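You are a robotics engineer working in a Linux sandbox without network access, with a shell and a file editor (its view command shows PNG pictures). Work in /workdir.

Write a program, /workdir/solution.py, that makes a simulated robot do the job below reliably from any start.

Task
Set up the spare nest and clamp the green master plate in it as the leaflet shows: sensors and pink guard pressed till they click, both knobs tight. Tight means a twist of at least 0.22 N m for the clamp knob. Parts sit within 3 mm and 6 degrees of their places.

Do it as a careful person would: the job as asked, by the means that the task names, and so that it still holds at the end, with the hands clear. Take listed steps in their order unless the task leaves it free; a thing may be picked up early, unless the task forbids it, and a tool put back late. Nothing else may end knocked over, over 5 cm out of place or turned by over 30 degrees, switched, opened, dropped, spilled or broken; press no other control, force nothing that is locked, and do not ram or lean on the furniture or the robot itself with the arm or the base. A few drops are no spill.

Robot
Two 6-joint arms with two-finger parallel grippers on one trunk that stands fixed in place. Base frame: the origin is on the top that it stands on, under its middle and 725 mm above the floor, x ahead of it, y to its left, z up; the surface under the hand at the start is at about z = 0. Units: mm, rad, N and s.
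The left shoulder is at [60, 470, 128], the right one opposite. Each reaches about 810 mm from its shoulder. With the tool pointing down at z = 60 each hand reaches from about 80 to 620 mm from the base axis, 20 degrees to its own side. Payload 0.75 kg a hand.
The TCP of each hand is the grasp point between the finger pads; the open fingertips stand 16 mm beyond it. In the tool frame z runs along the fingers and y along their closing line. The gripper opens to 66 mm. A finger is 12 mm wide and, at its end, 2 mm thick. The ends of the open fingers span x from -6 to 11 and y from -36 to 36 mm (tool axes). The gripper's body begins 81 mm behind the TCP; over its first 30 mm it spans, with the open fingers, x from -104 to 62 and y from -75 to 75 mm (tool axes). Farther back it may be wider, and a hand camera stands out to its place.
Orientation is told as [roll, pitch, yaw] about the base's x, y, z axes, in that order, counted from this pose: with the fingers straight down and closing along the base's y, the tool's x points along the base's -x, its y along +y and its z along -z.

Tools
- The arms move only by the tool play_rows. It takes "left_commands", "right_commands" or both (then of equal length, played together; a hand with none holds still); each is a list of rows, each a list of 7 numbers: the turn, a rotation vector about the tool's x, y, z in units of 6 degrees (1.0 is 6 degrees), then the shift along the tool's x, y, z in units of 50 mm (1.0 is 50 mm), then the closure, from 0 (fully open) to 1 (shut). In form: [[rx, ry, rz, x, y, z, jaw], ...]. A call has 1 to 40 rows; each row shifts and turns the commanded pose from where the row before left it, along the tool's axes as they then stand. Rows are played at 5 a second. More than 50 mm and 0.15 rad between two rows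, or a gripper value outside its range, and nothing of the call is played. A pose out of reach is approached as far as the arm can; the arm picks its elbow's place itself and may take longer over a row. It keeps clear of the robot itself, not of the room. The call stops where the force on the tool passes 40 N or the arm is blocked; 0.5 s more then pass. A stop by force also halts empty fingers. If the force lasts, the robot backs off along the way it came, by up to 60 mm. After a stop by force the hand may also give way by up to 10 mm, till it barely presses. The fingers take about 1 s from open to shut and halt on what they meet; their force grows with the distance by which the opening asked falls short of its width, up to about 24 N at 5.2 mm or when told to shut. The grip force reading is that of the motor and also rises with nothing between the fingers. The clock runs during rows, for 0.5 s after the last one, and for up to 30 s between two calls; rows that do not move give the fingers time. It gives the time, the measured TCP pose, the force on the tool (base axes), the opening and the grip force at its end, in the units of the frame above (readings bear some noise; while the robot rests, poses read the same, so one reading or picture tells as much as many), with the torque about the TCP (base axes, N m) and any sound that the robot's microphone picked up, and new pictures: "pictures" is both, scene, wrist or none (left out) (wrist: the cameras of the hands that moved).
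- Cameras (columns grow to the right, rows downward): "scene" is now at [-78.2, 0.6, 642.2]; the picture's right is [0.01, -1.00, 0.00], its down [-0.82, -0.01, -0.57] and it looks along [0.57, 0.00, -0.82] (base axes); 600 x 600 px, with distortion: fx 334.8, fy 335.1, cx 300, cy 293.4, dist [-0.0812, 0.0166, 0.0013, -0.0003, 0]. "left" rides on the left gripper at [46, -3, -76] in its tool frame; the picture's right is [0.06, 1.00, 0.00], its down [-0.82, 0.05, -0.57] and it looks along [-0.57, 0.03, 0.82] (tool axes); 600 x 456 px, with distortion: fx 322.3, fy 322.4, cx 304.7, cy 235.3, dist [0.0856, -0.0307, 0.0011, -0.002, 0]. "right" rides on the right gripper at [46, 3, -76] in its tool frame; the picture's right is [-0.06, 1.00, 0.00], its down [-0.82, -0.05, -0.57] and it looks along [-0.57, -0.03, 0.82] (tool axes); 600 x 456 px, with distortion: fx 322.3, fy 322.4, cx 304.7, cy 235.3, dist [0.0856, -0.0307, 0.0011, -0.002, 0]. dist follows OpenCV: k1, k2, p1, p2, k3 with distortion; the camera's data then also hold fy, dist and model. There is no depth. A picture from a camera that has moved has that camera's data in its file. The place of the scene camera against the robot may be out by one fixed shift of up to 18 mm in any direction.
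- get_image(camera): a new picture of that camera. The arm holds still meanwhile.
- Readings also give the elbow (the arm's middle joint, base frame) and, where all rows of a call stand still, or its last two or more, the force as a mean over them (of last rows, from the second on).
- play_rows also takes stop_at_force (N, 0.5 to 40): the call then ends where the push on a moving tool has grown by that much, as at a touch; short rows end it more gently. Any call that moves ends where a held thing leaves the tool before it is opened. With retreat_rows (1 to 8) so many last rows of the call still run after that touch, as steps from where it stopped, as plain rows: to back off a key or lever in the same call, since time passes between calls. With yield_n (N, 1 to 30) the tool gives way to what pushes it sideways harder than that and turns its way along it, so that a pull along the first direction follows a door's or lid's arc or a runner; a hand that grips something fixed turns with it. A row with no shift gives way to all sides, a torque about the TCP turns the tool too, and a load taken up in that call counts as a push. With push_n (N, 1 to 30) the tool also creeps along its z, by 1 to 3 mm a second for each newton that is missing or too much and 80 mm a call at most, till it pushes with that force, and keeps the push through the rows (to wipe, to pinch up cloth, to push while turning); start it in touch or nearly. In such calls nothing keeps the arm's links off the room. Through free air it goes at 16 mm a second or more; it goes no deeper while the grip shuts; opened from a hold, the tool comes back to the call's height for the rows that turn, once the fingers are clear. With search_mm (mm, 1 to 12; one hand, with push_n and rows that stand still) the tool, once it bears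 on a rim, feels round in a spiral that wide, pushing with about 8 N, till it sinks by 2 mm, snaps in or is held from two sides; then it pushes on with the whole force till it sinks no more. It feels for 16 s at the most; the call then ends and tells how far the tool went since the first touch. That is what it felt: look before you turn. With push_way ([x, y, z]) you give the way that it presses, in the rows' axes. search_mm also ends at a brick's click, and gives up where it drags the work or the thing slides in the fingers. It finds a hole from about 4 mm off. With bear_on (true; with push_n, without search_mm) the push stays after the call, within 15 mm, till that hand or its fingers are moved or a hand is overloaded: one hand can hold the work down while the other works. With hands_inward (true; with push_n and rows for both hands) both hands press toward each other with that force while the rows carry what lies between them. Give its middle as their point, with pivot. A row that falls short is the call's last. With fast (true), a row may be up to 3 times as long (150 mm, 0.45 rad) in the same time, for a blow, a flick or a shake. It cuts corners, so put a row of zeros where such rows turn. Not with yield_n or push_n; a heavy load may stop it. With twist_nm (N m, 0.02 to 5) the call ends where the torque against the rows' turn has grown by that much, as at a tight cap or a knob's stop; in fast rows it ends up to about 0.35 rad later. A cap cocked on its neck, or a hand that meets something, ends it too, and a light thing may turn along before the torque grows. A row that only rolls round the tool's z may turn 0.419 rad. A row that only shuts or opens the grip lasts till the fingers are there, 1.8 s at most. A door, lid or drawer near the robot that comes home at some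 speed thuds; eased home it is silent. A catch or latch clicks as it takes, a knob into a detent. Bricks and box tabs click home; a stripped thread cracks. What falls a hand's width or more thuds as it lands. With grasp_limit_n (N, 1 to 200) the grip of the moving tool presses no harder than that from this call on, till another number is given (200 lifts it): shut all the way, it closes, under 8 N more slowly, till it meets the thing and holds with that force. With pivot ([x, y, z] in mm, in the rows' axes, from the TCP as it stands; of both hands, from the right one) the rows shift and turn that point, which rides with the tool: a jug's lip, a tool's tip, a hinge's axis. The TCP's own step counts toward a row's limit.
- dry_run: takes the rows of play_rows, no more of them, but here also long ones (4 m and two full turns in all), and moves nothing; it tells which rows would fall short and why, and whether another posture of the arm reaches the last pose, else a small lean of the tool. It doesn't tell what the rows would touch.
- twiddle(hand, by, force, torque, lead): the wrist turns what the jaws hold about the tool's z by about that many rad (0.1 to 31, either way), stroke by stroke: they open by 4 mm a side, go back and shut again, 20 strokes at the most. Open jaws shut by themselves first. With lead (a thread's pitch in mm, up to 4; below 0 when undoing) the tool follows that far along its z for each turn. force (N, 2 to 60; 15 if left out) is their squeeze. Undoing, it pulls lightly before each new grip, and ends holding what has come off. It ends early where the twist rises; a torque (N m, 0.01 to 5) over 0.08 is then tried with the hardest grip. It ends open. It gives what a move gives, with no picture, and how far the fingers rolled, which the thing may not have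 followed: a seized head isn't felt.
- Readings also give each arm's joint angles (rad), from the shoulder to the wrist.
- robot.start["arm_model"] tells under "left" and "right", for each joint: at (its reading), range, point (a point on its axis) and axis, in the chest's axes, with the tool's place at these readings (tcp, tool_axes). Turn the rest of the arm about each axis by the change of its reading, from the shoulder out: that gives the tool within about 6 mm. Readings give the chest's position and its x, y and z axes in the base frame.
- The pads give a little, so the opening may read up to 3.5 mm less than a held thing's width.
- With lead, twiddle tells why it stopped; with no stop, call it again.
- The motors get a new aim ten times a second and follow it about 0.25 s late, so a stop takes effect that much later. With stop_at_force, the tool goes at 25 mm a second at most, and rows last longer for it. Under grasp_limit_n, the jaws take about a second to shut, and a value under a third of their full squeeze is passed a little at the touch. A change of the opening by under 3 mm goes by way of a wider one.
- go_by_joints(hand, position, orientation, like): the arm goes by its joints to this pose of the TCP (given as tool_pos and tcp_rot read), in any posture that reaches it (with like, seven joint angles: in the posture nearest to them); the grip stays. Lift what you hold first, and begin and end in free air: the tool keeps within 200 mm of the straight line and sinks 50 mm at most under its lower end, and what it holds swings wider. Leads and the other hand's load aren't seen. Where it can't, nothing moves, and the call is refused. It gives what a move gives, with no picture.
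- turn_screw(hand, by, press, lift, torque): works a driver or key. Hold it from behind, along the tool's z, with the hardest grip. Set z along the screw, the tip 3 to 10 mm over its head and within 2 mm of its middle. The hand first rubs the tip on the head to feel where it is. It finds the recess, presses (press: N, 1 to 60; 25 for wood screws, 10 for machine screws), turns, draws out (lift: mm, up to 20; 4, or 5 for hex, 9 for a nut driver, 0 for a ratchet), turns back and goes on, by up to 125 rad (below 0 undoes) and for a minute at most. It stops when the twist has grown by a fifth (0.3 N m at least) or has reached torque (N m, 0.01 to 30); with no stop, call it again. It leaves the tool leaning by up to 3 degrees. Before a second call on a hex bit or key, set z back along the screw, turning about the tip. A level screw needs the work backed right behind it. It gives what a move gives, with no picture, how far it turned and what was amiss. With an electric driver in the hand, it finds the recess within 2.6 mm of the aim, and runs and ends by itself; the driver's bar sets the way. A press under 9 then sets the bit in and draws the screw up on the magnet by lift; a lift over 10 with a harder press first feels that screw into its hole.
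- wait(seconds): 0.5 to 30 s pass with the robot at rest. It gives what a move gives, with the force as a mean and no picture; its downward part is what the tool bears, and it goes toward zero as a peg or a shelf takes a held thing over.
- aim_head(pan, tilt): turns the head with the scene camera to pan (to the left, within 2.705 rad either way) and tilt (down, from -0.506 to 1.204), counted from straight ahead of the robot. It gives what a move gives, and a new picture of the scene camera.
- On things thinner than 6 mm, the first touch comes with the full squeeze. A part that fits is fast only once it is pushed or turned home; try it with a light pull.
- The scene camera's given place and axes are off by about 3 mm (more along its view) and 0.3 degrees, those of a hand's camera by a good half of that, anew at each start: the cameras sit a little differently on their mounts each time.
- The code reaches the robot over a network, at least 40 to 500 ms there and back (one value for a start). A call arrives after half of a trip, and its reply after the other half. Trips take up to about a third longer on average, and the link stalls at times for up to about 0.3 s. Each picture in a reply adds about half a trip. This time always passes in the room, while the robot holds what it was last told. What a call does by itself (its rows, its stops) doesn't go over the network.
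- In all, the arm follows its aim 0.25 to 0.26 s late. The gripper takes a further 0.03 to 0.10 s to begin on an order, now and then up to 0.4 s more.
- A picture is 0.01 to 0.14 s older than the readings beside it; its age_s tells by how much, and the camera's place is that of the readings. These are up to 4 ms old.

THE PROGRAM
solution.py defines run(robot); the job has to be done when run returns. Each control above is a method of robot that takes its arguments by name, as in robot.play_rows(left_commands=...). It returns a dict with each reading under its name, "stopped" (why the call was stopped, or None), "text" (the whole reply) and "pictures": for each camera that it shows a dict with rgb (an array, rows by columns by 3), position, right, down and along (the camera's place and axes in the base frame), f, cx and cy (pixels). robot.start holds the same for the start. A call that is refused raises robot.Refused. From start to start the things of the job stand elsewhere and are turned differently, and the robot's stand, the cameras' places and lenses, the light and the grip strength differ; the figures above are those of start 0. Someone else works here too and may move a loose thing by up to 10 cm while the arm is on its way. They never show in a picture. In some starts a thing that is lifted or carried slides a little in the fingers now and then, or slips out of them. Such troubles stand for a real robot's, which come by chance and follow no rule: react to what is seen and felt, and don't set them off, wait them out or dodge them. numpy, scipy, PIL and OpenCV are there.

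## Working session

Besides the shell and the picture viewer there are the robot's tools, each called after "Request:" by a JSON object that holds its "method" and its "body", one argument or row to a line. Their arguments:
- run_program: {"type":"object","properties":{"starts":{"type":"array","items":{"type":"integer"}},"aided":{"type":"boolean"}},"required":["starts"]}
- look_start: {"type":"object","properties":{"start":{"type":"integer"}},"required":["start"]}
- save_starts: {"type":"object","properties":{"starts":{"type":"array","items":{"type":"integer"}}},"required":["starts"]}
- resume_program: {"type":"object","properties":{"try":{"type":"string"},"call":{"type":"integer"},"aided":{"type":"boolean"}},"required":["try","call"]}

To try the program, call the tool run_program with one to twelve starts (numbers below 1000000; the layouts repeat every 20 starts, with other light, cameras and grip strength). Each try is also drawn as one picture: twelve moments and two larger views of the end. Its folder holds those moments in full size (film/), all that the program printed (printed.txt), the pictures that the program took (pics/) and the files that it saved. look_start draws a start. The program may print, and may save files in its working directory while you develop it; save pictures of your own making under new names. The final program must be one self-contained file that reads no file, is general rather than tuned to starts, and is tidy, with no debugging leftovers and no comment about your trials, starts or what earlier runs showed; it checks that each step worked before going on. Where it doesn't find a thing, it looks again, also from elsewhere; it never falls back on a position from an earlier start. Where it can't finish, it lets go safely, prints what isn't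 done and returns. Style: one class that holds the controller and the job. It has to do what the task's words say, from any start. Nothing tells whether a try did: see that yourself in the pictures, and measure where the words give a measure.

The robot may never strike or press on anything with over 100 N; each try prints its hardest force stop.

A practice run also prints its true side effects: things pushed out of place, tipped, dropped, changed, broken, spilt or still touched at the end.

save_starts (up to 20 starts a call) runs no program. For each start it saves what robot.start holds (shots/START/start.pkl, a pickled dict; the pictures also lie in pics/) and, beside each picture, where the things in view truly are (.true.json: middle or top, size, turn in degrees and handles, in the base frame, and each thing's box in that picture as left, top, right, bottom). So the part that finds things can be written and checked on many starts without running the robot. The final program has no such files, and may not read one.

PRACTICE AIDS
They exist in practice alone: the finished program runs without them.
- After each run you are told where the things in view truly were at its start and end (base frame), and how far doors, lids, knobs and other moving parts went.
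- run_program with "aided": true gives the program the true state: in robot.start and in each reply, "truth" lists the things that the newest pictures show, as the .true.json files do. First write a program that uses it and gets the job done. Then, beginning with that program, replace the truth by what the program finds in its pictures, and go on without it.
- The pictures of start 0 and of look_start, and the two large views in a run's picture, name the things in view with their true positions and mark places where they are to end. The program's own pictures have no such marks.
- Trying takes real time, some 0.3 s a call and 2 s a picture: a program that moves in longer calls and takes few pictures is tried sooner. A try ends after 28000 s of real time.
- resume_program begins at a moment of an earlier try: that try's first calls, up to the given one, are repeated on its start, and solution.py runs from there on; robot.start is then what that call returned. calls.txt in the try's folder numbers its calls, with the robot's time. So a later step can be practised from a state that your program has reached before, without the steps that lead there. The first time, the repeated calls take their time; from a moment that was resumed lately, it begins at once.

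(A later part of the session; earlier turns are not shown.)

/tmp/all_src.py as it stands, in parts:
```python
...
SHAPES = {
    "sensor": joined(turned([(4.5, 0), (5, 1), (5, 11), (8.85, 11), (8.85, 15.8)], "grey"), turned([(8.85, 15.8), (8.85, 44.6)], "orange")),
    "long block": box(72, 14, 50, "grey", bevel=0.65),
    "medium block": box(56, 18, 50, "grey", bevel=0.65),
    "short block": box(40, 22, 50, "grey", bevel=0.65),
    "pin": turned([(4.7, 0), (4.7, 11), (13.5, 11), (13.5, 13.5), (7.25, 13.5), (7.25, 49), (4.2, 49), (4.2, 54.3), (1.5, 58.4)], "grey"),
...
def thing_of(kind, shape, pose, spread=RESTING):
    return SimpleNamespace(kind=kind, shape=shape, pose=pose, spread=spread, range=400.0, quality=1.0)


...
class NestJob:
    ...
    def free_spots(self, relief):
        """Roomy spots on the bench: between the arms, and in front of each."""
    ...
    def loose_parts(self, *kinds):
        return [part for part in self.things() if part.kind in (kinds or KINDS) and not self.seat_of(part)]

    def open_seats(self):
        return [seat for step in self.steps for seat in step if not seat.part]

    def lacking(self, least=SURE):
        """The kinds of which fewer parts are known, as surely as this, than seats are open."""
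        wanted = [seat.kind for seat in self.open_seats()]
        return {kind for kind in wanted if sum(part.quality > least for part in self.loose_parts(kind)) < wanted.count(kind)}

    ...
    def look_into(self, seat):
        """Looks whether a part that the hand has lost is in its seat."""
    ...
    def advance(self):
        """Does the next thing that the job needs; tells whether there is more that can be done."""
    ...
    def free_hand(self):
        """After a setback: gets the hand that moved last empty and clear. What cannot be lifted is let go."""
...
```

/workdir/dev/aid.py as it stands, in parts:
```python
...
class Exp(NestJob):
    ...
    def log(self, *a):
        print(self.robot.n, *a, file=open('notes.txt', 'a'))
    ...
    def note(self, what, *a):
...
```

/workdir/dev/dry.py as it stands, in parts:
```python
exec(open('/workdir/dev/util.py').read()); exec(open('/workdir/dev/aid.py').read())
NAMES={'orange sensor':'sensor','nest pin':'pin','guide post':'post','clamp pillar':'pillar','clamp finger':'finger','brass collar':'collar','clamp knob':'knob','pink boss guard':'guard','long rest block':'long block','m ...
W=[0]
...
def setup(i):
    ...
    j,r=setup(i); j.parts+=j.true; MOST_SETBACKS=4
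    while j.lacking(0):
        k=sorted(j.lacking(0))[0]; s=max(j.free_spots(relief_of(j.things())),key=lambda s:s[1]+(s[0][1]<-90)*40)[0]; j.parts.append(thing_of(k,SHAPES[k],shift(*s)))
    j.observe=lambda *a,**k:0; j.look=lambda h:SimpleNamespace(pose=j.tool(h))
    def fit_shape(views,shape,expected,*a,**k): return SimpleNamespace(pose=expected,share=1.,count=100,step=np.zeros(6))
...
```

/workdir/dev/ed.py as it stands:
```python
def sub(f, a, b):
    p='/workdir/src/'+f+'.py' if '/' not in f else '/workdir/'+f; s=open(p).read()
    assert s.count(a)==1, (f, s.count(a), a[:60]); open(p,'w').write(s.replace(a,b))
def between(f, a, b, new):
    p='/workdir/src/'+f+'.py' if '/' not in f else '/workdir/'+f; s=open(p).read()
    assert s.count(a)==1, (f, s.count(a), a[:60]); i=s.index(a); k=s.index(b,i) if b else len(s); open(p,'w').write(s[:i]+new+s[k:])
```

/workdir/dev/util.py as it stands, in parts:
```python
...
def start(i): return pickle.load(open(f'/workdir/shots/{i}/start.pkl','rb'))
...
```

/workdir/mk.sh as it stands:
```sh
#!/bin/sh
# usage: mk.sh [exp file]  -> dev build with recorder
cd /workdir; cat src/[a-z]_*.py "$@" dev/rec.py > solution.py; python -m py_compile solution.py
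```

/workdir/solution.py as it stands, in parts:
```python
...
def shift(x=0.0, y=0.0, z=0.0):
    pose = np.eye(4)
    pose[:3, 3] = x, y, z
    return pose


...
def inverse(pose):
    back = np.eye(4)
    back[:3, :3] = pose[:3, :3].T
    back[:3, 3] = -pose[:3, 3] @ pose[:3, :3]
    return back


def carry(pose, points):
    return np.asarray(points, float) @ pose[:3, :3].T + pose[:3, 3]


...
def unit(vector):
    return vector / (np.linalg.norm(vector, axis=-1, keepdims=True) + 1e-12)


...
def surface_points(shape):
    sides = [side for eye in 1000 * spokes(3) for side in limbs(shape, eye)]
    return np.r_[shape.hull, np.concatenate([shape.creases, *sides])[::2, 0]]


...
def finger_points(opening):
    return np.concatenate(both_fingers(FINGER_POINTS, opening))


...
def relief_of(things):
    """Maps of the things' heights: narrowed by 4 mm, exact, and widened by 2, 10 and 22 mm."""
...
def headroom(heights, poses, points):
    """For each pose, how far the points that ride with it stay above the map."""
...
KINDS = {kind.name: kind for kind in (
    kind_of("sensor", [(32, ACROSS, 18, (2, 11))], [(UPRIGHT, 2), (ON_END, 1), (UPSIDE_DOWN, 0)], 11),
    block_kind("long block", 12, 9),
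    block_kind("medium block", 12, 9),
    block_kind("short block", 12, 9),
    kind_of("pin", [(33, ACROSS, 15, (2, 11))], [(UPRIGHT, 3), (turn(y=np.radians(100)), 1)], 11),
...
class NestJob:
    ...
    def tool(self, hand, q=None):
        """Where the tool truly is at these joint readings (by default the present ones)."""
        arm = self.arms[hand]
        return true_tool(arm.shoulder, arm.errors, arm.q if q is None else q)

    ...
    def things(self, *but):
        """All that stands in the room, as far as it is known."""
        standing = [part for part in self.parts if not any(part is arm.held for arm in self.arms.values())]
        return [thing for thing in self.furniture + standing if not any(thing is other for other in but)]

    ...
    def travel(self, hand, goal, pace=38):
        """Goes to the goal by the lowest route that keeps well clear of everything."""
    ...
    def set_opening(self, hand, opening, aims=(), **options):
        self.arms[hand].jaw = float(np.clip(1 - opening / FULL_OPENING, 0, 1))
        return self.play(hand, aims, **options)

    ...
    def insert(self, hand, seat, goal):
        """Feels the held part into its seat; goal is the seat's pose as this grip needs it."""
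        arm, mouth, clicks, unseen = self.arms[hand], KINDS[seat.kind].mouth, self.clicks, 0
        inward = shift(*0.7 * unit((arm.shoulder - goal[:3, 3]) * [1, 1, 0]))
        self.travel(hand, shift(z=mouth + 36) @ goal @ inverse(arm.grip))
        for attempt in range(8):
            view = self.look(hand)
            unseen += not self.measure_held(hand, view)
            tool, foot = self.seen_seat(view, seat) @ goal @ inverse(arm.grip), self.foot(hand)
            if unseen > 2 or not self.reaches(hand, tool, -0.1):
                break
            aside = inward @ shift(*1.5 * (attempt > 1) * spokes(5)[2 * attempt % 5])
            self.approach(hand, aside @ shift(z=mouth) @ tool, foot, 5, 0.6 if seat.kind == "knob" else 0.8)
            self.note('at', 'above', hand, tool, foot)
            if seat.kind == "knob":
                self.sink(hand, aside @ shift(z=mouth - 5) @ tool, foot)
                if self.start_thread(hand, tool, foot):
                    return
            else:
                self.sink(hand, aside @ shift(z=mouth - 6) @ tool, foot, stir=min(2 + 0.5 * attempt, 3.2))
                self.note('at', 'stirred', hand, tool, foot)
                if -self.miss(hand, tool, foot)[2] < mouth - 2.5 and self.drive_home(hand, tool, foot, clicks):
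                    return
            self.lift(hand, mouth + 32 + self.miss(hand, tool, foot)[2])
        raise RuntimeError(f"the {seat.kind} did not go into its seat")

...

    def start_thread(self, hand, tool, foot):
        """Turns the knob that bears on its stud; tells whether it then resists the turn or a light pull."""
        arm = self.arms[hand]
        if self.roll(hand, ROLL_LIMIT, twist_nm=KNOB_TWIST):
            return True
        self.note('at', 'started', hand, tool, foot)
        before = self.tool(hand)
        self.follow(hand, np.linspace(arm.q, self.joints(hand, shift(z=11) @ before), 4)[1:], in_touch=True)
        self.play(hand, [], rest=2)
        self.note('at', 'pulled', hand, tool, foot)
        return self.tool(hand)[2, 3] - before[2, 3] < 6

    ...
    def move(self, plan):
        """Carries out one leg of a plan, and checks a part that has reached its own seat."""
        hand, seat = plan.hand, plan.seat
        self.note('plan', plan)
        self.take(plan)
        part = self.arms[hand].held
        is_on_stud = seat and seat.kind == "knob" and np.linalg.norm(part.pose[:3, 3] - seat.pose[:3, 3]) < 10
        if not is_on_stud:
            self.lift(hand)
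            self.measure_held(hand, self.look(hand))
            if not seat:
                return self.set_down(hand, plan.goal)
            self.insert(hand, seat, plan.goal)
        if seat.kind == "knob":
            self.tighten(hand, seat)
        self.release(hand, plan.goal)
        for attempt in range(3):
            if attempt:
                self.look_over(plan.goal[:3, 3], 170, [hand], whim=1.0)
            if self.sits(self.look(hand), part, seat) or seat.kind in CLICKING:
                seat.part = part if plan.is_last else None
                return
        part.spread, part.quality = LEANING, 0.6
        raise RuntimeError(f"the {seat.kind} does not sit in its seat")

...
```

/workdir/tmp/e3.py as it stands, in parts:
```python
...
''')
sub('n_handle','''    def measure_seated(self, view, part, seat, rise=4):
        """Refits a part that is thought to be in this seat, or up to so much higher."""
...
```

```bash
cd /workdir && cat > tmp/e4.py <<'E'
import sys; sys.path.insert(0,'/workdir/dev')
from ed import *
sub('n_handle','''        if not is_on_stud:
''','''        if not (is_on_stud and self.start_thread(hand)):
''')
sub('n_handle','''if self.start_thread(hand, tool, foot):''','''if self.start_thread(hand):''')
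sub('n_handle','''    def start_thread(self, hand, tool, foot):''','''    def start_thread(self, hand):''')
sub('n_handle','''        self.note('at', 'started', hand, tool, foot)
''','')
sub('n_handle','''        self.note('at', 'pulled', hand, tool, foot)
''','''        self.note('at', 'pulled', hand, before, (0, 0, 0))
''')
sub('dev/aid.py',"< 1000","< 1250")
E
python tmp/e4.py; cat > dev/drop.py <<'E'

_Exp = Exp
class Exp(_Exp):
    drops = None
    def insert(self, hand, seat, goal):
        arm = self.arms[hand]
        if self.drops is None:
            self.rng = r = np.random.default_rng(int(abs(sum(self.robot.start['pictures']['scene']['position']))*1000 + self.robot.start['pictures']['scene']['f']*100))
            self.drops = [r.choice(['sensor', 'medium block', 'short block', 'pin', 'post', 'pillar', 'plate'])] + list(r.choice(['finger', 'collar', 'knob', 'guard'], 2, replace=False))
            self.log('DROPS', self.drops)
        if seat.kind in self.drops:
            self.drops.remove(seat.kind)
            T = shift(z=KINDS[seat.kind].mouth + 36) @ goal @ inverse(arm.grip)
            T = shift(*unit((self.tool(hand)[:3, 3] - T[:3, 3]) * [1, 1, 0]) * self.rng.uniform(10, 130) * (1.8 if seat.kind == 'plate' else 1)) @ T
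            gap = headroom(relief_of(self.things()).wide, T[None], np.r_[finger_points(66), carry(arm.grip, surface_points(arm.held.shape))])[0]
            self.travel(hand, shift(z=max(18 - gap, 0)) @ T)
            self.set_opening(hand, arm.opening + 10, rest=4); self.set_opening(hand, 0, rest=6)
            self.log('DROPPED', seat.kind, self.tool(hand)[:3, 3])
        _Exp.insert(self, hand, seat, goal)
E
./mk.sh dev/aid.py dev/drop.py; sed -i 's/j.observe=lambda \*a,\*\*k:0;/j.observe=lambda *a,**k:0; j.measure_seated=lambda *a,**k:SimpleNamespace(is_home=True);/' dev/dry.py; export OMP_NUM_THREADS=1 OPENBLAS_NUM_THREADS=1; (timeout 200 python dev/dry.py 6 & timeout 200 python dev/dry.py 14; wait); python -m pyflakes solution.py 2>&1 | head
```

```text
The nest is set up and the plate is clamped.
14 calls 358 rows 3205 cpu 19 moves 25
The nest is set up and the plate is clamped.
6 calls 371 rows 3386 cpu 23 moves 26
python3.13: No module named pyflakes
```

```bash
cd /workdir && cat > tmp/t5.py <<'E'
import sys; sys.argv=['x']
__name__='x'; exec(open('/workdir/dev/dry.py').read()); exec(open('/workdir/dev/drop.py').read())
os.makedirs('/tmp/dryx',exist_ok=True); os.chdir('/tmp/dryx'); os.system('rm -f *')
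j,r=setup(6); j.parts+=j.true
j.observe=lambda *a,**k:0; j.look=lambda h:SimpleNamespace(pose=j.tool(h))
j.measure_seated=lambda h,p,s,**k:SimpleNamespace(is_home=True,share=1,count=50,pose=p.pose)
def fit_shape(views,shape,expected,*a,**k): return SimpleNamespace(pose=expected,share=.7,count=100,step=np.zeros(6))
best_fit=fit_shape; dbg_draw=lambda *a:0
_t=j.take
def take(p): W[0]=p.grasp.width; _t(p)
j.take=take
j.not_found=j.lacking(0)
for p in j.loose_parts('sensor'): p.quality=.7
for i in range(3): print(j.advance(), j.second_looks, r.n)
j.drops=['sensor']; _l=j.log
def log(*a):
    _l(*a)
    if a[0]=='DROPPED': W[0]=1
j.log=log
try:
    for i in range(3): print(j.advance(), j.second_looks, r.n)
except RuntimeError as e: print(e); j.free_hand(); j.has_clicked=True; print(j.lacking(0)); j.look_into(j.open_seats()[0]); print(len(j.open_seats()))
E
python tmp/t5.py
```

```text
False 0 136
False 0 258
False 0 399
False 0 535
False 0 661
False 0 790
```

```bash
cd /workdir && python - <<'E'
s=open('tmp/t5.py').read()
s=s.replace("j.not_found=j.lacking(0)\n","""while j.lacking(0):
    k=sorted(j.lacking(0))[0]; s=max(j.free_spots(relief_of(j.things())),key=lambda s:s[1]+(s[0][1]<-90)*40)[0]; j.parts.append(thing_of(k,SHAPES[k],shift(*s)))
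""")
open('tmp/t5.py','w').write(s)
E
python tmp/t5.py
```

```text
True 1 5
True 2 6
True 0 20
True 1 21
True 2 22
the sensor has slipped out of the fingers
{'sensor'}
18
```

Request:
{"method": "run_program", "body": {
  "starts": [126,127,128,132,134,135,136,138,130,137,121,125]
}}

```text
start 126: the program ran to its end; ended at 1693 s after 718 calls; force stops 0; side effects: none; picture: runs/021_start126/film.png
truly, at the start (base frame, mm): nest pin middle [580.0, -191.0, 29.0], turned 156.0 degrees; nest pin middle [219.0, -165.0, 29.0], turned -109.0 degrees; nest pin middle [342.0, -180.0, 29.0], turned -110.0 degrees; guide post middle [533.0, -311.0, 41.0], turned -90.0 degrees; guide post middle [533.0, -369.0, 41.0], turned -90.0 degrees; long rest block middle [375.0, -396.0, 25.0], turned -16.0 degrees; medium rest block middle [213.0, -450.0, 25.0], turned -67.0 degrees; short rest block middle [478.0, -517.0, 25.0], turned -177.0 degrees; clamp pillar middle [133.0, -354.0, 22.0], turned -172.0 degrees; clamp finger middle [170.0, 49.0, 5.0], turned 53.0 degrees; brass collar middle [303.0, -354.0, 5.0], turned -118.0 degrees; clamp pillar middle [48.0, -178.0, 22.0], turned 27.0 degrees; clamp finger middle [266.0, -223.0, 5.0], turned 17.0 degrees; brass collar middle [276.0, -308.0, 5.0], turned -99.0 degrees; green master plate middle [366.0, 380.0, 48.0], turned -90.0 degrees; orange sensor middle [446.0, -144.0, 23.0], turned 90.0 degrees
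truly, at the end (base frame, mm): nest pin middle [284.0, 72.0, 34.0], turned 178.0 degrees; nest pin middle [284.0, -45.0, 34.0], turned -134.0 degrees; guide post middle [528.0, 10.0, 41.0], turned -60.0 degrees; guide post middle [527.0, 100.0, 41.0], turned -29.0 degrees; medium rest block middle [407.0, 118.0, 29.0], turned -90.0 degrees; clamp pillar middle [410.0, 194.0, 38.0], turned 91.0 degrees; clamp finger middle [410.0, 183.0, 64.0], turned 90.0 degrees; brass collar middle [410.0, 182.0, 74.0], turned -45.0 degrees; clamp pillar middle [409.0, -95.0, 38.0], turned 90.0 degrees; clamp finger middle [411.0, -83.0, 64.0], turned -90.0 degrees; brass collar middle [411.0, -82.0, 74.0], turned -40.0 degrees; green master plate middle [357.0, 49.0, 62.0], turned -90.0 degrees; clamp knob middle [410.0, 182.0, 92.0], turned 157.0 degrees; clamp knob middle [410.0, -82.0, 92.0], turned 131.0 degrees; pink boss guard middle [405.0, 49.0, 69.0], turned -124.0 degrees
Setback: the pin has slipped out of the fingers
Setback: the fingers closed to 24 mm on the pin
Setback: the pin no longer lies as it did
Setback: the finger has slipped out of the fingers
Setback: the guard has slipped out of the fingers
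The nest is set up and the plate is clamped.

start 127: the program ran to its end; ended at 1803 s after 893 calls; force stops 0; side effects: none; picture: runs/021_start127/film.png
truly, at the start (base frame, mm): nest pin middle [220.0, -175.0, 29.0], turned 68.0 degrees; nest pin middle [393.0, -355.0, 10.0], turned 97.0 degrees; nest pin middle [410.0, -162.0, 29.0], turned -23.0 degrees; guide post middle [533.0, -311.0, 41.0], turned -90.0 degrees; guide post middle [533.0, -369.0, 41.0], turned -90.0 degrees; long rest block middle [181.0, -65.0, 25.0], turned -52.0 degrees; medium rest block middle [678.0, -339.0, 25.0], turned -2.0 degrees; short rest block middle [303.0, -501.0, 25.0], turned 61.0 degrees; clamp pillar middle [268.0, -417.0, 22.0], turned -90.0 degrees; clamp finger middle [548.0, -446.0, 5.0], turned -40.0 degrees; brass collar middle [230.0, -339.0, 5.0], turned -112.0 degrees; clamp pillar middle [181.0, 149.0, 22.0], turned -46.0 degrees; clamp finger middle [291.0, -217.0, 5.0], turned 29.0 degrees; brass collar middle [150.0, -248.0, 5.0], turned 60.0 degrees; green master plate middle [366.0, 380.0, 48.0], turned -90.0 degrees; orange sensor middle [512.0, -138.0, 23.0], turned 54.0 degrees
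truly, at the end (base frame, mm): nest pin middle [284.0, -45.0, 34.0], turned 26.0 degrees; nest pin middle [284.0, 72.0, 34.0], turned -150.0 degrees; guide post middle [528.0, 10.0, 41.0], turned -58.0 degrees; guide post middle [528.0, 100.0, 41.0], turned -29.0 degrees; clamp pillar middle [409.0, -94.0, 38.0], turned -90.0 degrees; clamp finger middle [410.0, 183.0, 64.0], turned 90.0 degrees; brass collar middle [410.0, -82.0, 74.0], turned -90.0 degrees; clamp pillar middle [409.0, 195.0, 38.0], turned -89.0 degrees; clamp finger middle [409.0, -83.0, 64.0], turned -89.0 degrees; brass collar middle [410.0, 182.0, 74.0], turned 120.0 degrees; green master plate middle [357.0, 51.0, 62.0], turned -90.0 degrees; clamp knob middle [410.0, 182.0, 92.0], turned 169.0 degrees; clamp knob middle [410.0, -82.0, 92.0], turned -78.0 degrees; pink boss guard middle [405.0, 51.0, 69.0], turned -121.0 degrees
Setback: the pin has slipped out of the fingers
Setback: the left arm was stopped: stopped in row 4 (left hand): the held thing left the tool; the commanded pose is now the measured one
Setback: the finger has slipped out of the fingers
Setback: there is no way to move the finger
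Setback: the finger no longer lies as it did
Setback: the finger no longer lies as it did
Setback: the finger does not sit in its seat
Setback: the finger did not go into its seat
Setback: the collar has slipped out of the fingers
The nest is set up and the plate is clamped.

start 128: the program ran to its end; ended at 1641 s after 756 calls; force stops 1, the hardest at 40 N; side effects: none; picture: runs/021_start128/film.png
truly, at the start (base frame, mm): nest pin middle [213.0, -297.0, 29.0], turned -105.0 degrees; nest pin middle [638.0, -379.0, 29.0], turned -115.0 degrees; nest pin middle [619.0, -241.0, 29.0], turned -97.0 degrees; guide post middle [533.0, -311.0, 41.0], turned -90.0 degrees; guide post middle [533.0, -369.0, 41.0], turned -90.0 degrees; long rest block middle [411.0, -153.0, 25.0], turned 30.0 degrees; medium rest block middle [210.0, -126.0, 25.0], turned -68.0 degrees; short rest block middle [405.0, -474.0, 25.0], turned 6.0 degrees; clamp pillar middle [309.0, -301.0, 22.0], turned 94.0 degrees; clamp finger middle [219.0, -439.0, 5.0], turned -167.0 degrees; brass collar middle [304.0, -214.0, 5.0], turned 142.0 degrees; clamp pillar middle [376.0, -299.0, 22.0], turned -42.0 degrees; clamp finger middle [74.0, -133.0, 5.0], turned -15.0 degrees; brass collar middle [135.0, -229.0, 5.0], turned -73.0 degrees; green master plate middle [366.0, 380.0, 48.0], turned -90.0 degrees; orange sensor middle [619.0, -198.0, 23.0], turned -77.0 degrees
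truly, at the end (base frame, mm): nest pin middle [284.0, 72.0, 34.0], turned -58.0 degrees; nest pin middle [284.0, -45.0, 34.0], turned -62.0 degrees; guide post middle [528.0, 100.0, 41.0], turned -30.0 degrees; guide post middle [528.0, 10.0, 41.0], turned -153.0 degrees; clamp pillar middle [409.0, 194.0, 38.0], turned 91.0 degrees; clamp finger middle [410.0, -83.0, 64.0], turned -90.0 degrees; brass collar middle [410.0, -82.0, 74.0], turned -158.0 degrees; clamp pillar middle [409.0, -94.0, 38.0], turned 90.0 degrees; clamp finger middle [410.0, 183.0, 64.0], turned 90.0 degrees; brass collar middle [410.0, 181.0, 74.0], turned 6.0 degrees; green master plate middle [358.0, 51.0, 62.0], turned -90.0 degrees; clamp knob middle [410.0, 182.0, 92.0], turned 30.0 degrees; clamp knob middle [410.0, -82.0, 92.0], turned -151.0 degrees; pink boss guard middle [405.0, 51.0, 69.0], turned -62.0 degrees
Setback: the pin has slipped out of the fingers
Setback: the pin has slipped out of the fingers
Setback: the fingers closed to 0 mm on the pin
Setback: the right arm was stopped: stopped in row 15 (right hand): the held thing left the tool; the commanded pose is now the measured one
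Setback: the finger has slipped out of the fingers
Setback: the collar has slipped out of the fingers
The nest is set up and the plate is clamped.

start 132: the program ran to its end; ended at 1652 s after 790 calls; force stops 0; side effects: none; picture: runs/021_start132/film.png
truly, at the start (base frame, mm): nest pin middle [339.0, -451.0, 29.0], turned -73.0 degrees; nest pin middle [238.0, -135.0, 29.0], turned -166.0 degrees; nest pin middle [338.0, -271.0, 29.0], turned -123.0 degrees; guide post middle [533.0, -311.0, 41.0], turned -90.0 degrees; guide post middle [533.0, -369.0, 41.0], turned -90.0 degrees; long rest block middle [398.0, -355.0, 25.0], turned -104.0 degrees; medium rest block middle [436.0, -483.0, 25.0], turned -176.0 degrees; short rest block middle [651.0, -345.0, 25.0], turned 121.0 degrees; clamp pillar middle [372.0, -179.0, 22.0], turned 85.0 degrees; clamp finger middle [165.0, -196.0, 5.0], turned 102.0 degrees; brass collar middle [352.0, -318.0, 5.0], turned -98.0 degrees; clamp pillar middle [254.0, -310.0, 22.0], turned 116.0 degrees; clamp finger middle [55.0, -286.0, 5.0], turned 94.0 degrees; brass collar middle [264.0, -240.0, 5.0], turned -128.0 degrees; green master plate middle [366.0, 380.0, 48.0], turned -90.0 degrees; orange sensor middle [244.0, -64.0, 23.0], turned 49.0 degrees
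truly, at the end (base frame, mm): nest pin middle [495.0, -45.0, 34.0], turned 132.0 degrees; nest pin middle [284.0, -45.0, 34.0], turned 148.0 degrees; nest pin middle [284.0, 72.0, 34.0], turned -80.0 degrees; guide post middle [528.0, 11.0, 41.0], turned -58.0 degrees; guide post middle [528.0, 100.0, 41.0], turned -31.0 degrees; clamp pillar middle [409.0, 194.0, 38.0], turned 91.0 degrees; clamp finger middle [165.0, -196.0, 5.0], turned 102.0 degrees; brass collar middle [352.0, -318.0, 5.0], turned -98.0 degrees; clamp pillar middle [409.0, -94.0, 38.0], turned -90.0 degrees; clamp finger middle [368.0, -86.0, 43.0], turned -90.0 degrees; brass collar middle [264.0, -240.0, 5.0], turned -128.0 degrees; green master plate middle [358.0, 50.0, 62.0], turned -90.0 degrees; clamp knob middle [178.0, 15.0, 14.0], turned -31.0 degrees; clamp knob middle [177.0, -390.0, 14.0], turned -105.0 degrees; pink boss guard middle [285.0, -185.0, 11.0], turned -102.0 degrees
Setback: the pin has slipped out of the fingers
Setback: the fingers closed to 25 mm on the pin
Setback: the fingers closed to 24 mm on the pin
Setback: the pin no longer lies as it did
Setback: the finger has slipped out of the fingers
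Not done: finger, finger, collar, collar, knob, knob, guard

start 134: the program ran to its end; ended at 1304 s after 594 calls; force stops 0; side effects: none; picture: runs/021_start134/film.png
truly, at the start (base frame, mm): nest pin middle [429.0, -459.0, 29.0], turned -23.0 degrees; nest pin middle [61.0, -204.0, 29.0], turned -139.0 degrees; nest pin middle [389.0, -182.0, 29.0], turned 75.0 degrees; guide post middle [533.0, -311.0, 41.0], turned -90.0 degrees; guide post middle [533.0, -369.0, 41.0], turned -90.0 degrees; long rest block middle [116.0, -83.0, 25.0], turned 21.0 degrees; medium rest block middle [571.0, -475.0, 25.0], turned 75.0 degrees; short rest block middle [136.0, -250.0, 25.0], turned -12.0 degrees; clamp pillar middle [186.0, 137.0, 22.0], turned 16.0 degrees; clamp finger middle [500.0, -485.0, 5.0], turned -85.0 degrees; brass collar middle [341.0, -322.0, 5.0], turned -70.0 degrees; clamp pillar middle [326.0, -211.0, 22.0], turned 17.0 degrees; clamp finger middle [253.0, -452.0, 5.0], turned -116.0 degrees; brass collar middle [212.0, -179.0, 5.0], turned -11.0 degrees; green master plate middle [366.0, 380.0, 48.0], turned -90.0 degrees; orange sensor middle [635.0, -256.0, 23.0], turned 47.0 degrees
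truly, at the end (base frame, mm): nest pin middle [495.0, -46.0, 34.0], turned 35.0 degrees; nest pin middle [284.0, -45.0, 34.0], turned -175.0 degrees; nest pin middle [284.0, 71.0, 34.0], turned 104.0 degrees; guide post middle [527.0, 10.0, 41.0], turned -59.0 degrees; guide post middle [528.0, 100.0, 41.0], turned -29.0 degrees; long rest block middle [490.0, 105.0, 29.0], turned 90.0 degrees; medium rest block middle [407.0, 118.0, 29.0], turned 90.0 degrees; short rest block middle [323.0, 128.0, 29.0], turned -90.0 degrees; clamp pillar middle [410.0, 194.0, 38.0], turned -90.0 degrees; clamp finger middle [500.0, -485.0, 5.0], turned -85.0 degrees; brass collar middle [341.0, -322.0, 5.0], turned -70.0 degrees; clamp pillar middle [410.0, -94.0, 38.0], turned 90.0 degrees; clamp finger middle [253.0, -452.0, 5.0], turned -116.0 degrees; brass collar middle [212.0, -179.0, 5.0], turned -11.0 degrees; green master plate middle [363.0, 244.0, 77.0], turned -89.0 degrees; orange sensor middle [435.0, 5.0, 28.0], turned 45.0 degrees
Setback: the plate has slipped out of the fingers
Setback: the plate no longer lies as it did
Setback: the plate no longer lies as it did
Setback: the plate no longer lies as it did
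Setback: the plate no longer lies as it did
Setback: the plate no longer lies as it did
Setback: the plate no longer lies as it did
Setback: the plate no longer lies as it did
Setback: the plate no longer lies as it did
Setback: the plate no longer lies as it did
Setback: the plate no longer lies as it did
Setback: the plate no longer lies as it did
Setback: the plate no longer lies as it did
Setback: the plate no longer lies as it did
Setback: the plate no longer lies as it did
Setback: the plate no longer lies as it did
Setback: the plate no longer lies as it did
Setback: the plate no longer lies as it did
Setback: the plate no longer lies as it did
Setback: the plate no longer lies as it did
Setback: the plate no longer lies as it did
Setback: the plate no longer lies as it did
Setback: the plate no longer lies as it did
Setback: the plate no longer lies as it did
Setback: the plate no longer lies as it did
Setback: the plate no longer lies as it did
Setback: the plate no longer lies as it did
Setback: the plate no longer lies as it did
Setback: the plate no longer lies as it did
Setback: the plate no longer lies as it did
Setback: the plate no longer lies as it did
Setback: the plate no longer lies as it did
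Setback: the plate no longer lies as it did
Setback: the plate no longer lies as it did
Setback: the plate no longer lies as it did
Setback: the plate no longer lies as it did
Setback: the plate no longer lies as it did
Setback: the plate no longer lies as it did
Setback: the plate no longer lies as it did
Setback: the plate no longer lies as it did
Setback: the plate no longer lies as it did
Setback: the plate no longer lies as it did
Setback: the plate no longer lies as it did
Setback: the plate no longer lies as it did
Setback: the plate no longer lies as it did
Not done: plate, finger, finger, collar, collar, knob, knob, guard

start 135: the program ran to its end; ended at 2067 s after 910 calls; force stops 2, the hardest at 40 N; side effects: none; picture: runs/021_start135/film.png
truly, at the start (base frame, mm): nest pin middle [210.0, 51.0, 10.0], turned -133.0 degrees; nest pin middle [629.0, -445.0, 29.0], turned 178.0 degrees; nest pin middle [652.0, -399.0, 29.0], turned -96.0 degrees; guide post middle [533.0, -311.0, 41.0], turned -90.0 degrees; guide post middle [533.0, -369.0, 41.0], turned -90.0 degrees; long rest block middle [303.0, -257.0, 25.0], turned -2.0 degrees; medium rest block middle [210.0, -353.0, 25.0], turned -163.0 degrees; short rest block middle [404.0, -208.0, 25.0], turned -77.0 degrees; clamp pillar middle [181.0, -244.0, 22.0], turned 91.0 degrees; clamp finger middle [602.0, -251.0, 5.0], turned -160.0 degrees; brass collar middle [283.0, -376.0, 5.0], turned -10.0 degrees; clamp pillar middle [37.0, -273.0, 22.0], turned -93.0 degrees; clamp finger middle [148.0, 55.0, 5.0], turned 95.0 degrees; brass collar middle [118.0, -362.0, 5.0], turned 63.0 degrees; green master plate middle [366.0, 380.0, 48.0], turned -90.0 degrees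; orange sensor middle [331.0, -500.0, 23.0], turned -152.0 degrees
truly, at the end (base frame, mm): nest pin middle [284.0, -45.0, 34.0], turned 139.0 degrees; nest pin middle [284.0, 71.0, 34.0], turned -11.0 degrees; guide post middle [528.0, 100.0, 41.0], turned 147.0 degrees; guide post middle [528.0, 10.0, 41.0], turned -59.0 degrees; clamp pillar middle [409.0, -95.0, 38.0], turned 90.0 degrees; clamp finger middle [411.0, 183.0, 64.0], turned 91.0 degrees; brass collar middle [410.0, 182.0, 74.0], turned 35.0 degrees; clamp pillar middle [410.0, 194.0, 38.0], turned -90.0 degrees; clamp finger middle [410.0, -83.0, 64.0], turned -90.0 degrees; brass collar middle [410.0, -82.0, 74.0], turned 123.0 degrees; green master plate middle [356.0, 49.0, 62.0], turned -90.0 degrees; clamp knob middle [368.0, 301.0, 17.0], turned 0.0 degrees; clamp knob middle [441.0, -462.0, 14.0], turned 153.0 degrees; pink boss guard middle [387.0, -369.0, 11.0], turned 179.0 degrees
Setback: the right arm was stopped: stopped in row 4 (right hand): the force on the tool passed its limit at 40 N (the readings are from after the stop); the commanded pose is now the measured one
Setback: the short block no longer lies as it did
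Setback: the fingers closed to 0 mm on the pin
Setback: the pin no longer lies as it did
Setback: the fingers closed to 0 mm on the knob
Setback: the knob no longer lies as it did
Setback: the knob has slipped out of the fingers
Not done: knob, knob, guard

start 136: the program ran to its end; ended at 1141 s after 502 calls; force stops 0; side effects: none; picture: runs/021_start136/film.png
truly, at the start (base frame, mm): nest pin middle [224.0, 44.0, 29.0], turned 10.0 degrees; nest pin middle [639.0, -245.0, 29.0], turned 128.0 degrees; nest pin middle [416.0, -470.0, 29.0], turned 39.0 degrees; guide post middle [533.0, -311.0, 41.0], turned -90.0 degrees; guide post middle [533.0, -369.0, 41.0], turned -90.0 degrees; long rest block middle [138.0, -69.0, 25.0], turned 149.0 degrees; medium rest block middle [358.0, -361.0, 25.0], turned 3.0 degrees; short rest block middle [345.0, -455.0, 25.0], turned 60.0 degrees; clamp pillar middle [649.0, -347.0, 22.0], turned 104.0 degrees; clamp finger middle [263.0, -359.0, 5.0], turned -112.0 degrees; brass collar middle [623.0, -196.0, 5.0], turned -164.0 degrees; clamp pillar middle [284.0, -166.0, 22.0], turned -2.0 degrees; clamp finger middle [352.0, -211.0, 5.0], turned 7.0 degrees; brass collar middle [150.0, -161.0, 5.0], turned -100.0 degrees; green master plate middle [366.0, 380.0, 48.0], turned -90.0 degrees; orange sensor middle [352.0, -303.0, 23.0], turned 126.0 degrees
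truly, at the end (base frame, mm): nest pin middle [495.0, -46.0, 34.0], turned -1.0 degrees; nest pin middle [284.0, -45.0, 34.0], turned 171.0 degrees; nest pin middle [284.0, 72.0, 34.0], turned 138.0 degrees; guide post middle [528.0, 100.0, 41.0], turned -122.0 degrees; guide post middle [492.0, 53.0, 24.0], turned 88.0 degrees; long rest block middle [490.0, 105.0, 29.0], turned 90.0 degrees; medium rest block middle [407.0, 118.0, 29.0], turned 90.0 degrees; short rest block middle [323.0, 128.0, 29.0], turned 90.0 degrees; clamp pillar middle [649.0, -347.0, 22.0], turned 104.0 degrees; clamp finger middle [263.0, -359.0, 5.0], turned -112.0 degrees; brass collar middle [623.0, -196.0, 5.0], turned -164.0 degrees; clamp pillar middle [284.0, -166.0, 22.0], turned -2.0 degrees; clamp finger middle [352.0, -211.0, 5.0], turned 7.0 degrees; brass collar middle [150.0, -161.0, 5.0], turned -100.0 degrees; green master plate middle [366.0, 380.0, 48.0], turned -90.0 degrees; orange sensor middle [350.0, 15.0, 28.0], turned 111.0 degrees
Setback: the right arm was stopped: stopped in row 6 (right hand): the held thing left the tool; the commanded pose is now the measured one
Setback: the post has slipped out of the fingers
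Setback: there is no way to move the post
Setback: there is no way to move the post
Setback: there is no way to move the post
Setback: there is no way to move the post
Setback: there is no way to move the post
Setback: there is no way to move the post
Setback: there is no way to move the post
Setback: there is no way to move the post
Setback: there is no way to move the post
Setback: there is no way to move the post
Setback: there is no way to move the post
Setback: there is no way to move the post
Setback: there is no way to move the post
Setback: there is no way to move the post
Setback: there is no way to move the post
Setback: there is no way to move the post
Setback: there is no way to move the post
Setback: there is no way to move the post
Setback: there is no way to move the post
Setback: there is no way to move the post
Setback: there is no way to move the post
Setback: there is no way to move the post
Setback: there is no way to move the post
Setback: there is no way to move the post
Setback: there is no way to move the post
Setback: there is no way to move the post
Setback: there is no way to move the post
Setback: there is no way to move the post
Setback: there is no way to move the post
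Setback: there is no way to move the post
Setback: there is no way to move the post
Setback: there is no way to move the post
Setback: there is no way to move the post
Setback: there is no way to move the post
Setback: there is no way to move the post
Setback: there is no way to move the post
Setback: there is no way to move the post
Setback: there is no way to move the post
Setback: there is no way to move the post
Setback: there is no way to move the post
Setback: there is no way to move the post
Setback: there is no way to move the post
Setback: there is no way to move the post
Not done: post, pillar, pillar, plate, finger, finger, collar, collar, knob, knob, guard

start 138: the program ran to its end; ended at 1200 s after 491 calls; force stops 0; side effects: none; picture: runs/021_start138/film.png
truly, at the start (base frame, mm): nest pin middle [649.0, -278.0, 29.0], turned -100.0 degrees; nest pin middle [334.0, -480.0, 29.0], turned 21.0 degrees; nest pin middle [638.0, -428.0, 29.0], turned -31.0 degrees; guide post middle [533.0, -311.0, 41.0], turned -90.0 degrees; guide post middle [533.0, -369.0, 41.0], turned -90.0 degrees; long rest block middle [198.0, -180.0, 25.0], turned 49.0 degrees; medium rest block middle [218.0, -294.0, 25.0], turned -145.0 degrees; short rest block middle [417.0, -322.0, 25.0], turned 51.0 degrees; clamp pillar middle [153.0, 24.0, 22.0], turned 2.0 degrees; clamp finger middle [334.0, -318.0, 5.0], turned 5.0 degrees; brass collar middle [195.0, -419.0, 5.0], turned -76.0 degrees; clamp pillar middle [199.0, 105.0, 22.0], turned -53.0 degrees; clamp finger middle [496.0, -469.0, 5.0], turned 69.0 degrees; brass collar middle [102.0, -333.0, 5.0], turned -138.0 degrees; green master plate middle [366.0, 380.0, 48.0],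 turned -90.0 degrees; orange sensor middle [424.0, -460.0, 23.0], turned -21.0 degrees
truly, at the end (base frame, mm): nest pin middle [284.0, -45.0, 34.0], turned -130.0 degrees; nest pin middle [487.0, -147.0, 11.0], turned -105.0 degrees; nest pin middle [495.0, -45.0, 34.0], turned -8.0 degrees; guide post middle [533.0, -311.0, 41.0], turned -90.0 degrees; guide post middle [533.0, -369.0, 41.0], turned -90.0 degrees; long rest block middle [490.0, 105.0, 29.0], turned -90.0 degrees; medium rest block middle [407.0, 119.0, 29.0], turned -90.0 degrees; short rest block middle [323.0, 128.0, 29.0], turned 90.0 degrees; clamp pillar middle [153.0, 24.0, 22.0], turned 2.0 degrees; clamp finger middle [334.0, -318.0, 5.0], turned 5.0 degrees; brass collar middle [195.0, -419.0, 5.0], turned -76.0 degrees; clamp pillar middle [199.0, 105.0, 22.0], turned -53.0 degrees; clamp finger middle [496.0, -469.0, 5.0], turned 69.0 degrees; brass collar middle [102.0, -333.0, 5.0], turned -138.0 degrees; green master plate middle [366.0, 380.0, 48.0], turned -90.0 degrees; orange sensor middle [435.0, 5.0, 28.0], turned 16.0 degrees
Setback: the pin has slipped out of the fingers
Setback: the fingers closed to 24 mm on the pin
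Setback: the pin did not go into its seat
Setback: the pin no longer lies as it did
Setback: the right arm was stopped: stopped in row 9 (right hand): the held thing left the tool; the commanded pose is now the measured one
Setback: there is no way to move the pin
Setback: there is no way to move the pin
Setback: there is no way to move the pin
Setback: there is no way to move the pin
Setback: there is no way to move the pin
Setback: there is no way to move the pin
Setback: there is no way to move the pin
Setback: there is no way to move the pin
Setback: there is no way to move the pin
Setback: there is no way to move the pin
Setback: there is no way to move the pin
Setback: there is no way to move the pin
Setback: there is no way to move the pin
Setback: there is no way to move the pin
Setback: there is no way to move the pin
Setback: there is no way to move the pin
Setback: there is no way to move the pin
Setback: there is no way to move the pin
Setback: there is no way to move the pin
Setback: there is no way to move the pin
Setback: there is no way to move the pin
Setback: there is no way to move the pin
Setback: there is no way to move the pin
Setback: there is no way to move the pin
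Setback: there is no way to move the pin
Setback: there is no way to move the pin
Setback: there is no way to move the pin
Setback: there is no way to move the pin
Setback: there is no way to move the pin
Setback: there is no way to move the pin
Setback: there is no way to move the pin
Setback: there is no way to move the pin
Setback: there is no way to move the pin
Setback: there is no way to move the pin
Setback: there is no way to move the pin
Setback: there is no way to move the pin
Setback: there is no way to move the pin
Setback: there is no way to move the pin
Setback: there is no way to move the pin
Setback: there is no way to move the pin
Not done: pin, post, post, pillar, pillar, plate, finger, finger, collar, collar, knob, knob, guard

start 130: the program ran to its end; ended at 1257 s after 571 calls; force stops 0; side effects: none; picture: runs/021_start130/film.png
truly, at the start (base frame, mm): nest pin middle [580.0, -246.0, 29.0], turned -30.0 degrees; nest pin middle [429.0, -214.0, 29.0], turned 30.0 degrees; nest pin middle [315.0, -218.0, 29.0], turned -28.0 degrees; guide post middle [533.0, -311.0, 41.0], turned -90.0 degrees; guide post middle [533.0, -369.0, 41.0], turned -90.0 degrees; long rest block middle [667.0, -354.0, 25.0], turned -93.0 degrees; medium rest block middle [253.0, -404.0, 25.0], turned -58.0 degrees; short rest block middle [189.0, -227.0, 25.0], turned 59.0 degrees; clamp pillar middle [341.0, -329.0, 22.0], turned -105.0 degrees; clamp finger middle [218.0, -58.0, 5.0], turned -83.0 degrees; brass collar middle [614.0, -444.0, 5.0], turned -87.0 degrees; clamp pillar middle [388.0, -445.0, 22.0], turned 146.0 degrees; clamp finger middle [192.0, -310.0, 5.0], turned -113.0 degrees; brass collar middle [249.0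, -325.0, 5.0], turned 92.0 degrees; green master plate middle [366.0, 380.0, 48.0], turned -90.0 degrees; orange sensor middle [660.0, -179.0, 23.0], turned -12.0 degrees
truly, at the end (base frame, mm): nest pin middle [284.0, 72.0, 34.0], turned 5.0 degrees; nest pin middle [495.0, -45.0, 34.0], turned 51.0 degrees; nest pin middle [284.0, -45.0, 34.0], turned -12.0 degrees; guide post middle [528.0, 10.0, 41.0], turned -56.0 degrees; guide post middle [528.0, 100.0, 41.0], turned -46.0 degrees; medium rest block middle [407.0, 118.0, 29.0], turned -90.0 degrees; clamp pillar middle [410.0, -94.0, 38.0], turned 90.0 degrees; clamp finger middle [218.0, -58.0, 5.0], turned -83.0 degrees; brass collar middle [614.0, -444.0, 5.0], turned -87.0 degrees; clamp finger middle [192.0, -310.0, 5.0], turned -113.0 degrees; brass collar middle [249.0, -325.0, 5.0], turned 92.0 degrees; green master plate middle [356.0, 111.0, 80.0], turned -93.0 degrees; clamp knob middle [256.0, -207.0, 14.0], turned 87.0 degrees; clamp knob middle [167.0, 295.0, 14.0], turned -11.0 degrees; pink boss guard middle [314.0, -479.0, 11.0], turned 128.0 degrees
Setback: the pillar no longer lies as it did
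Setback: the plate has slipped out of the fingers
Setback: there is no way to move the plate
Setback: there is no way to move the plate
Setback: there is no way to move the plate
Setback: there is no way to move the plate
Setback: there is no way to move the plate
Setback: there is no way to move the plate
Setback: there is no way to move the plate
Setback: there is no way to move the plate
Setback: there is no way to move the plate
Setback: there is no way to move the plate
Setback: there is no way to move the plate
Setback: there is no way to move the plate
Setback: there is no way to move the plate
Setback: there is no way to move the plate
Setback: there is no way to move the plate
Setback: there is no way to move the plate
Setback: there is no way to move the plate
Setback: there is no way to move the plate
Setback: there is no way to move the plate
Setback: there is no way to move the plate
Setback: there is no way to move the plate
Setback: there is no way to move the plate
Setback: there is no way to move the plate
Setback: there is no way to move the plate
Setback: there is no way to move the plate
Setback: there is no way to move the plate
Setback: there is no way to move the plate
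Setback: there is no way to move the plate
Setback: there is no way to move the plate
Setback: there is no way to move the plate
Setback: there is no way to move the plate
Setback: there is no way to move the plate
Setback: there is no way to move the plate
Setback: there is no way to move the plate
Setback: there is no way to move the plate
Setback: there is no way to move the plate
Setback: there is no way to move the plate
Setback: there is no way to move the plate
Setback: there is no way to move the plate
Setback: there is no way to move the plate
Setback: there is no way to move the plate
Setback: there is no way to move the plate
Setback: there is no way to move the plate
Not done: plate, finger, finger, collar, collar, knob, knob, guard

start 137: the program ran to its end; ended at 1577 s after 765 calls; force stops 1, the hardest at 40 N; side effects: none; picture: runs/021_start137/film.png
truly, at the start (base frame, mm): nest pin middle [602.0, -332.0, 10.0], turned 130.0 degrees; nest pin middle [236.0, -196.0, 29.0], turned -73.0 degrees; nest pin middle [388.0, -265.0, 29.0], turned -64.0 degrees; guide post middle [533.0, -311.0, 41.0], turned -90.0 degrees; guide post middle [533.0, -369.0, 41.0], turned -90.0 degrees; long rest block middle [588.0, -432.0, 25.0], turned 89.0 degrees; medium rest block middle [224.0, 2.0, 25.0], turned -138.0 degrees; short rest block middle [86.0, -276.0, 25.0], turned 15.0 degrees; clamp pillar middle [641.0, -236.0, 22.0], turned 0.0 degrees; clamp finger middle [370.0, -321.0, 5.0], turned 14.0 degrees; brass collar middle [197.0, -249.0, 5.0], turned -172.0 degrees; clamp pillar middle [320.0, -485.0, 22.0], turned -19.0 degrees; clamp finger middle [125.0, -45.0, 5.0], turned -153.0 degrees; brass collar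 middle [252.0, -362.0, 5.0], turned 61.0 degrees; green master plate middle [366.0, 380.0, 48.0], turned -90.0 degrees; orange sensor middle [302.0, -427.0, 23.0], turned 131.0 degrees
truly, at the end (base frame, mm): nest pin middle [284.0, 71.0, 34.0], turned 26.0 degrees; nest pin middle [284.0, -45.0, 34.0], turned -67.0 degrees; guide post middle [528.0, 10.0, 41.0], turned -57.0 degrees; guide post middle [528.0, 100.0, 41.0], turned -27.0 degrees; medium rest block middle [407.0, 118.0, 29.0], turned -90.0 degrees; clamp pillar middle [410.0, 194.0, 38.0], turned 91.0 degrees; clamp finger middle [410.0, 183.0, 64.0], turned 91.0 degrees; brass collar middle [409.0, 181.0, 74.0], turned -2.0 degrees; clamp pillar middle [410.0, -94.0, 38.0], turned 90.0 degrees; clamp finger middle [410.0, -83.0, 64.0], turned -91.0 degrees; brass collar middle [410.0, -82.0, 74.0], turned -31.0 degrees; green master plate middle [357.0, 49.0, 62.0], turned -90.0 degrees; orange sensor middle [435.0, 5.0, 28.0], turned -171.0 degrees; clamp knob middle [410.0, 182.0, 92.0], turned 162.0 degrees; clamp knob middle [410.0, -82.0, 92.0], turned -13.0 degrees; pink boss guard middle [405.0, 49.0, 69.0], turned -17.0 degrees
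Setback: the pin has slipped out of the fingers
Setback: the collar has slipped out of the fingers
Setback: the guard has slipped out of the fingers
The nest is set up and the plate is clamped.

start 121: the program ran to its end; ended at 1530 s after 743 calls; force stops 0; side effects: none; picture: runs/021_start121/film.png
truly, at the start (base frame, mm): nest pin middle [312.0, -372.0, 29.0], turned -57.0 degrees; nest pin middle [195.0, -16.0, 29.0], turned 170.0 degrees; nest pin middle [534.0, -414.0, 29.0], turned 61.0 degrees; guide post middle [533.0, -311.0, 41.0], turned -90.0 degrees; guide post middle [533.0, -369.0, 41.0], turned -90.0 degrees; long rest block middle [651.0, -226.0, 25.0], turned -179.0 degrees; medium rest block middle [353.0, -244.0, 25.0], turned -101.0 degrees; short rest block middle [70.0, -243.0, 25.0], turned -64.0 degrees; clamp pillar middle [100.0, -315.0, 22.0], turned -25.0 degrees; clamp finger middle [338.0, -489.0, 5.0], turned 149.0 degrees; brass collar middle [405.0, -197.0, 5.0], turned -94.0 degrees; clamp pillar middle [632.0, -284.0, 22.0], turned -52.0 degrees; clamp finger middle [158.0, -219.0, 5.0], turned 76.0 degrees; brass collar middle [218.0, -336.0, 5.0], turned -39.0 degrees; green master plate middle [366.0, 380.0, 48.0], turned -90.0 degrees; orange sensor middle [451.0, -143.0, 16.0], turned 177.0 degrees
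truly, at the end (base frame, mm): nest pin middle [284.0, 72.0, 34.0], turned 0.0 degrees; nest pin middle [284.0, -45.0, 34.0], turned -151.0 degrees; guide post middle [528.0, 10.0, 41.0], turned -57.0 degrees; guide post middle [528.0, 100.0, 41.0], turned -28.0 degrees; medium rest block middle [407.0, 118.0, 29.0], turned -90.0 degrees; clamp pillar middle [410.0, 194.0, 38.0], turned -92.0 degrees; clamp finger middle [345.0, -84.0, 44.0], turned -90.0 degrees; brass collar middle [405.0, -197.0, 5.0], turned -94.0 degrees; clamp pillar middle [410.0, -94.0, 38.0], turned 91.0 degrees; clamp finger middle [227.0, -232.0, 5.0], turned 63.0 degrees; brass collar middle [218.0, -336.0, 5.0], turned -39.0 degrees; green master plate middle [357.0, 51.0, 62.0], turned -90.0 degrees; clamp knob middle [102.0, 35.0, 14.0], turned -95.0 degrees; clamp knob middle [201.0, -46.0, 14.0], turned -121.0 degrees; pink boss guard middle [253.0, -161.0, 11.0], turned -86.0 degrees
Setback: the pillar has slipped out of the fingers
Setback: the finger has slipped out of the fingers
Setback: the finger has slipped out of the fingers
Not done: finger, finger, collar, collar, knob, knob, guard

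start 125: the program ran to its end; ended at 1411 s after 622 calls; force stops 0; side effects: none; picture: runs/021_start125/film.png
truly, at the start (base frame, mm): nest pin middle [296.0, -204.0, 29.0], turned 116.0 degrees; nest pin middle [639.0, -292.0, 29.0], turned 36.0 degrees; nest pin middle [314.0, -381.0, 29.0], turned -16.0 degrees; guide post middle [533.0, -311.0, 41.0], turned -90.0 degrees; guide post middle [533.0, -369.0, 41.0], turned -90.0 degrees; long rest block middle [356.0, -264.0, 25.0], turned 22.0 degrees; medium rest block middle [636.0, -200.0, 25.0], turned -162.0 degrees; short rest block middle [222.0, -185.0, 25.0], turned -103.0 degrees; clamp pillar middle [195.0, -91.0, 22.0], turned -47.0 degrees; clamp finger middle [408.0, -468.0, 5.0], turned -45.0 degrees; brass collar middle [417.0, -325.0, 5.0], turned 171.0 degrees; clamp pillar middle [192.0, 113.0, 22.0], turned -84.0 degrees; clamp finger middle [175.0, 13.0, 5.0], turned 69.0 degrees; brass collar middle [246.0, -280.0, 5.0], turned -60.0 degrees; green master plate middle [366.0, 380.0, 48.0], turned -90.0 degrees; orange sensor middle [692.0, -316.0, 23.0], turned -24.0 degrees
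truly, at the end (base frame, mm): nest pin middle [495.0, -45.0, 34.0], turned 125.0 degrees; nest pin middle [284.0, -45.0, 34.0], turned -86.0 degrees; nest pin middle [284.0, 71.0, 34.0], turned 41.0 degrees; guide post middle [528.0, 10.0, 41.0], turned -59.0 degrees; guide post middle [528.0, 100.0, 41.0], turned -14.0 degrees; long rest block middle [490.0, 105.0, 29.0], turned 90.0 degrees; medium rest block middle [407.0, 124.0, 35.0], turned -90.0 degrees; short rest block middle [323.0, 128.0, 29.0], turned -90.0 degrees; clamp pillar middle [409.0, -94.0, 38.0], turned -90.0 degrees; clamp finger middle [408.0, -468.0, 5.0], turned -45.0 degrees; brass collar middle [417.0, -325.0, 5.0], turned 171.0 degrees; clamp finger middle [175.0, 13.0, 5.0], turned 69.0 degrees; brass collar middle [246.0, -280.0, 5.0], turned -60.0 degrees; green master plate middle [245.0, 202.0, 43.0], turned -103.0 degrees; orange sensor middle [435.0, 5.0, 28.0], turned -168.0 degrees; orange sensor middle [350.0, 15.0, 28.0], turned -170.0 degrees
Setback: the sensor did not go into its seat
Setback: the plate has slipped out of the fingers
Setback: the plate no longer lies as it did
Setback: the plate no longer lies as it did
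Setback: the plate no longer lies as it did
Setback: the plate no longer lies as it did
Setback: the plate no longer lies as it did
Setback: the plate no longer lies as it did
Setback: the plate no longer lies as it did
Setback: the plate no longer lies as it did
Setback: the plate no longer lies as it did
Setback: the plate no longer lies as it did
Setback: the plate no longer lies as it did
Setback: the plate no longer lies as it did
Setback: the plate no longer lies as it did
Setback: the plate no longer lies as it did
Setback: the plate no longer lies as it did
Setback: the plate no longer lies as it did
Setback: the plate no longer lies as it did
Setback: the plate no longer lies as it did
Setback: the plate no longer lies as it did
Setback: the plate no longer lies as it did
Setback: the plate no longer lies as it did
Setback: the plate no longer lies as it did
Setback: the plate no longer lies as it did
Setback: the plate no longer lies as it did
Setback: the plate no longer lies as it did
Setback: the plate no longer lies as it did
Setback: the plate no longer lies as it did
Setback: the plate no longer lies as it did
Setback: the plate no longer lies as it did
Setback: the plate no longer lies as it did
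Setback: the plate no longer lies as it did
Setback: the plate no longer lies as it did
Setback: the plate no longer lies as it did
Setback: the plate no longer lies as it did
Setback: the plate no longer lies as it did
Setback: the plate no longer lies as it did
Setback: the plate no longer lies as it did
Setback: the plate no longer lies as it did
Setback: the plate no longer lies as it did
Setback: the plate no longer lies as it did
Setback: the plate no longer lies as it did
Setback: the plate no longer lies as it did
Setback: the plate no longer lies as it did
Not done: plate, finger, finger, collar, collar, knob, knob, guard
```

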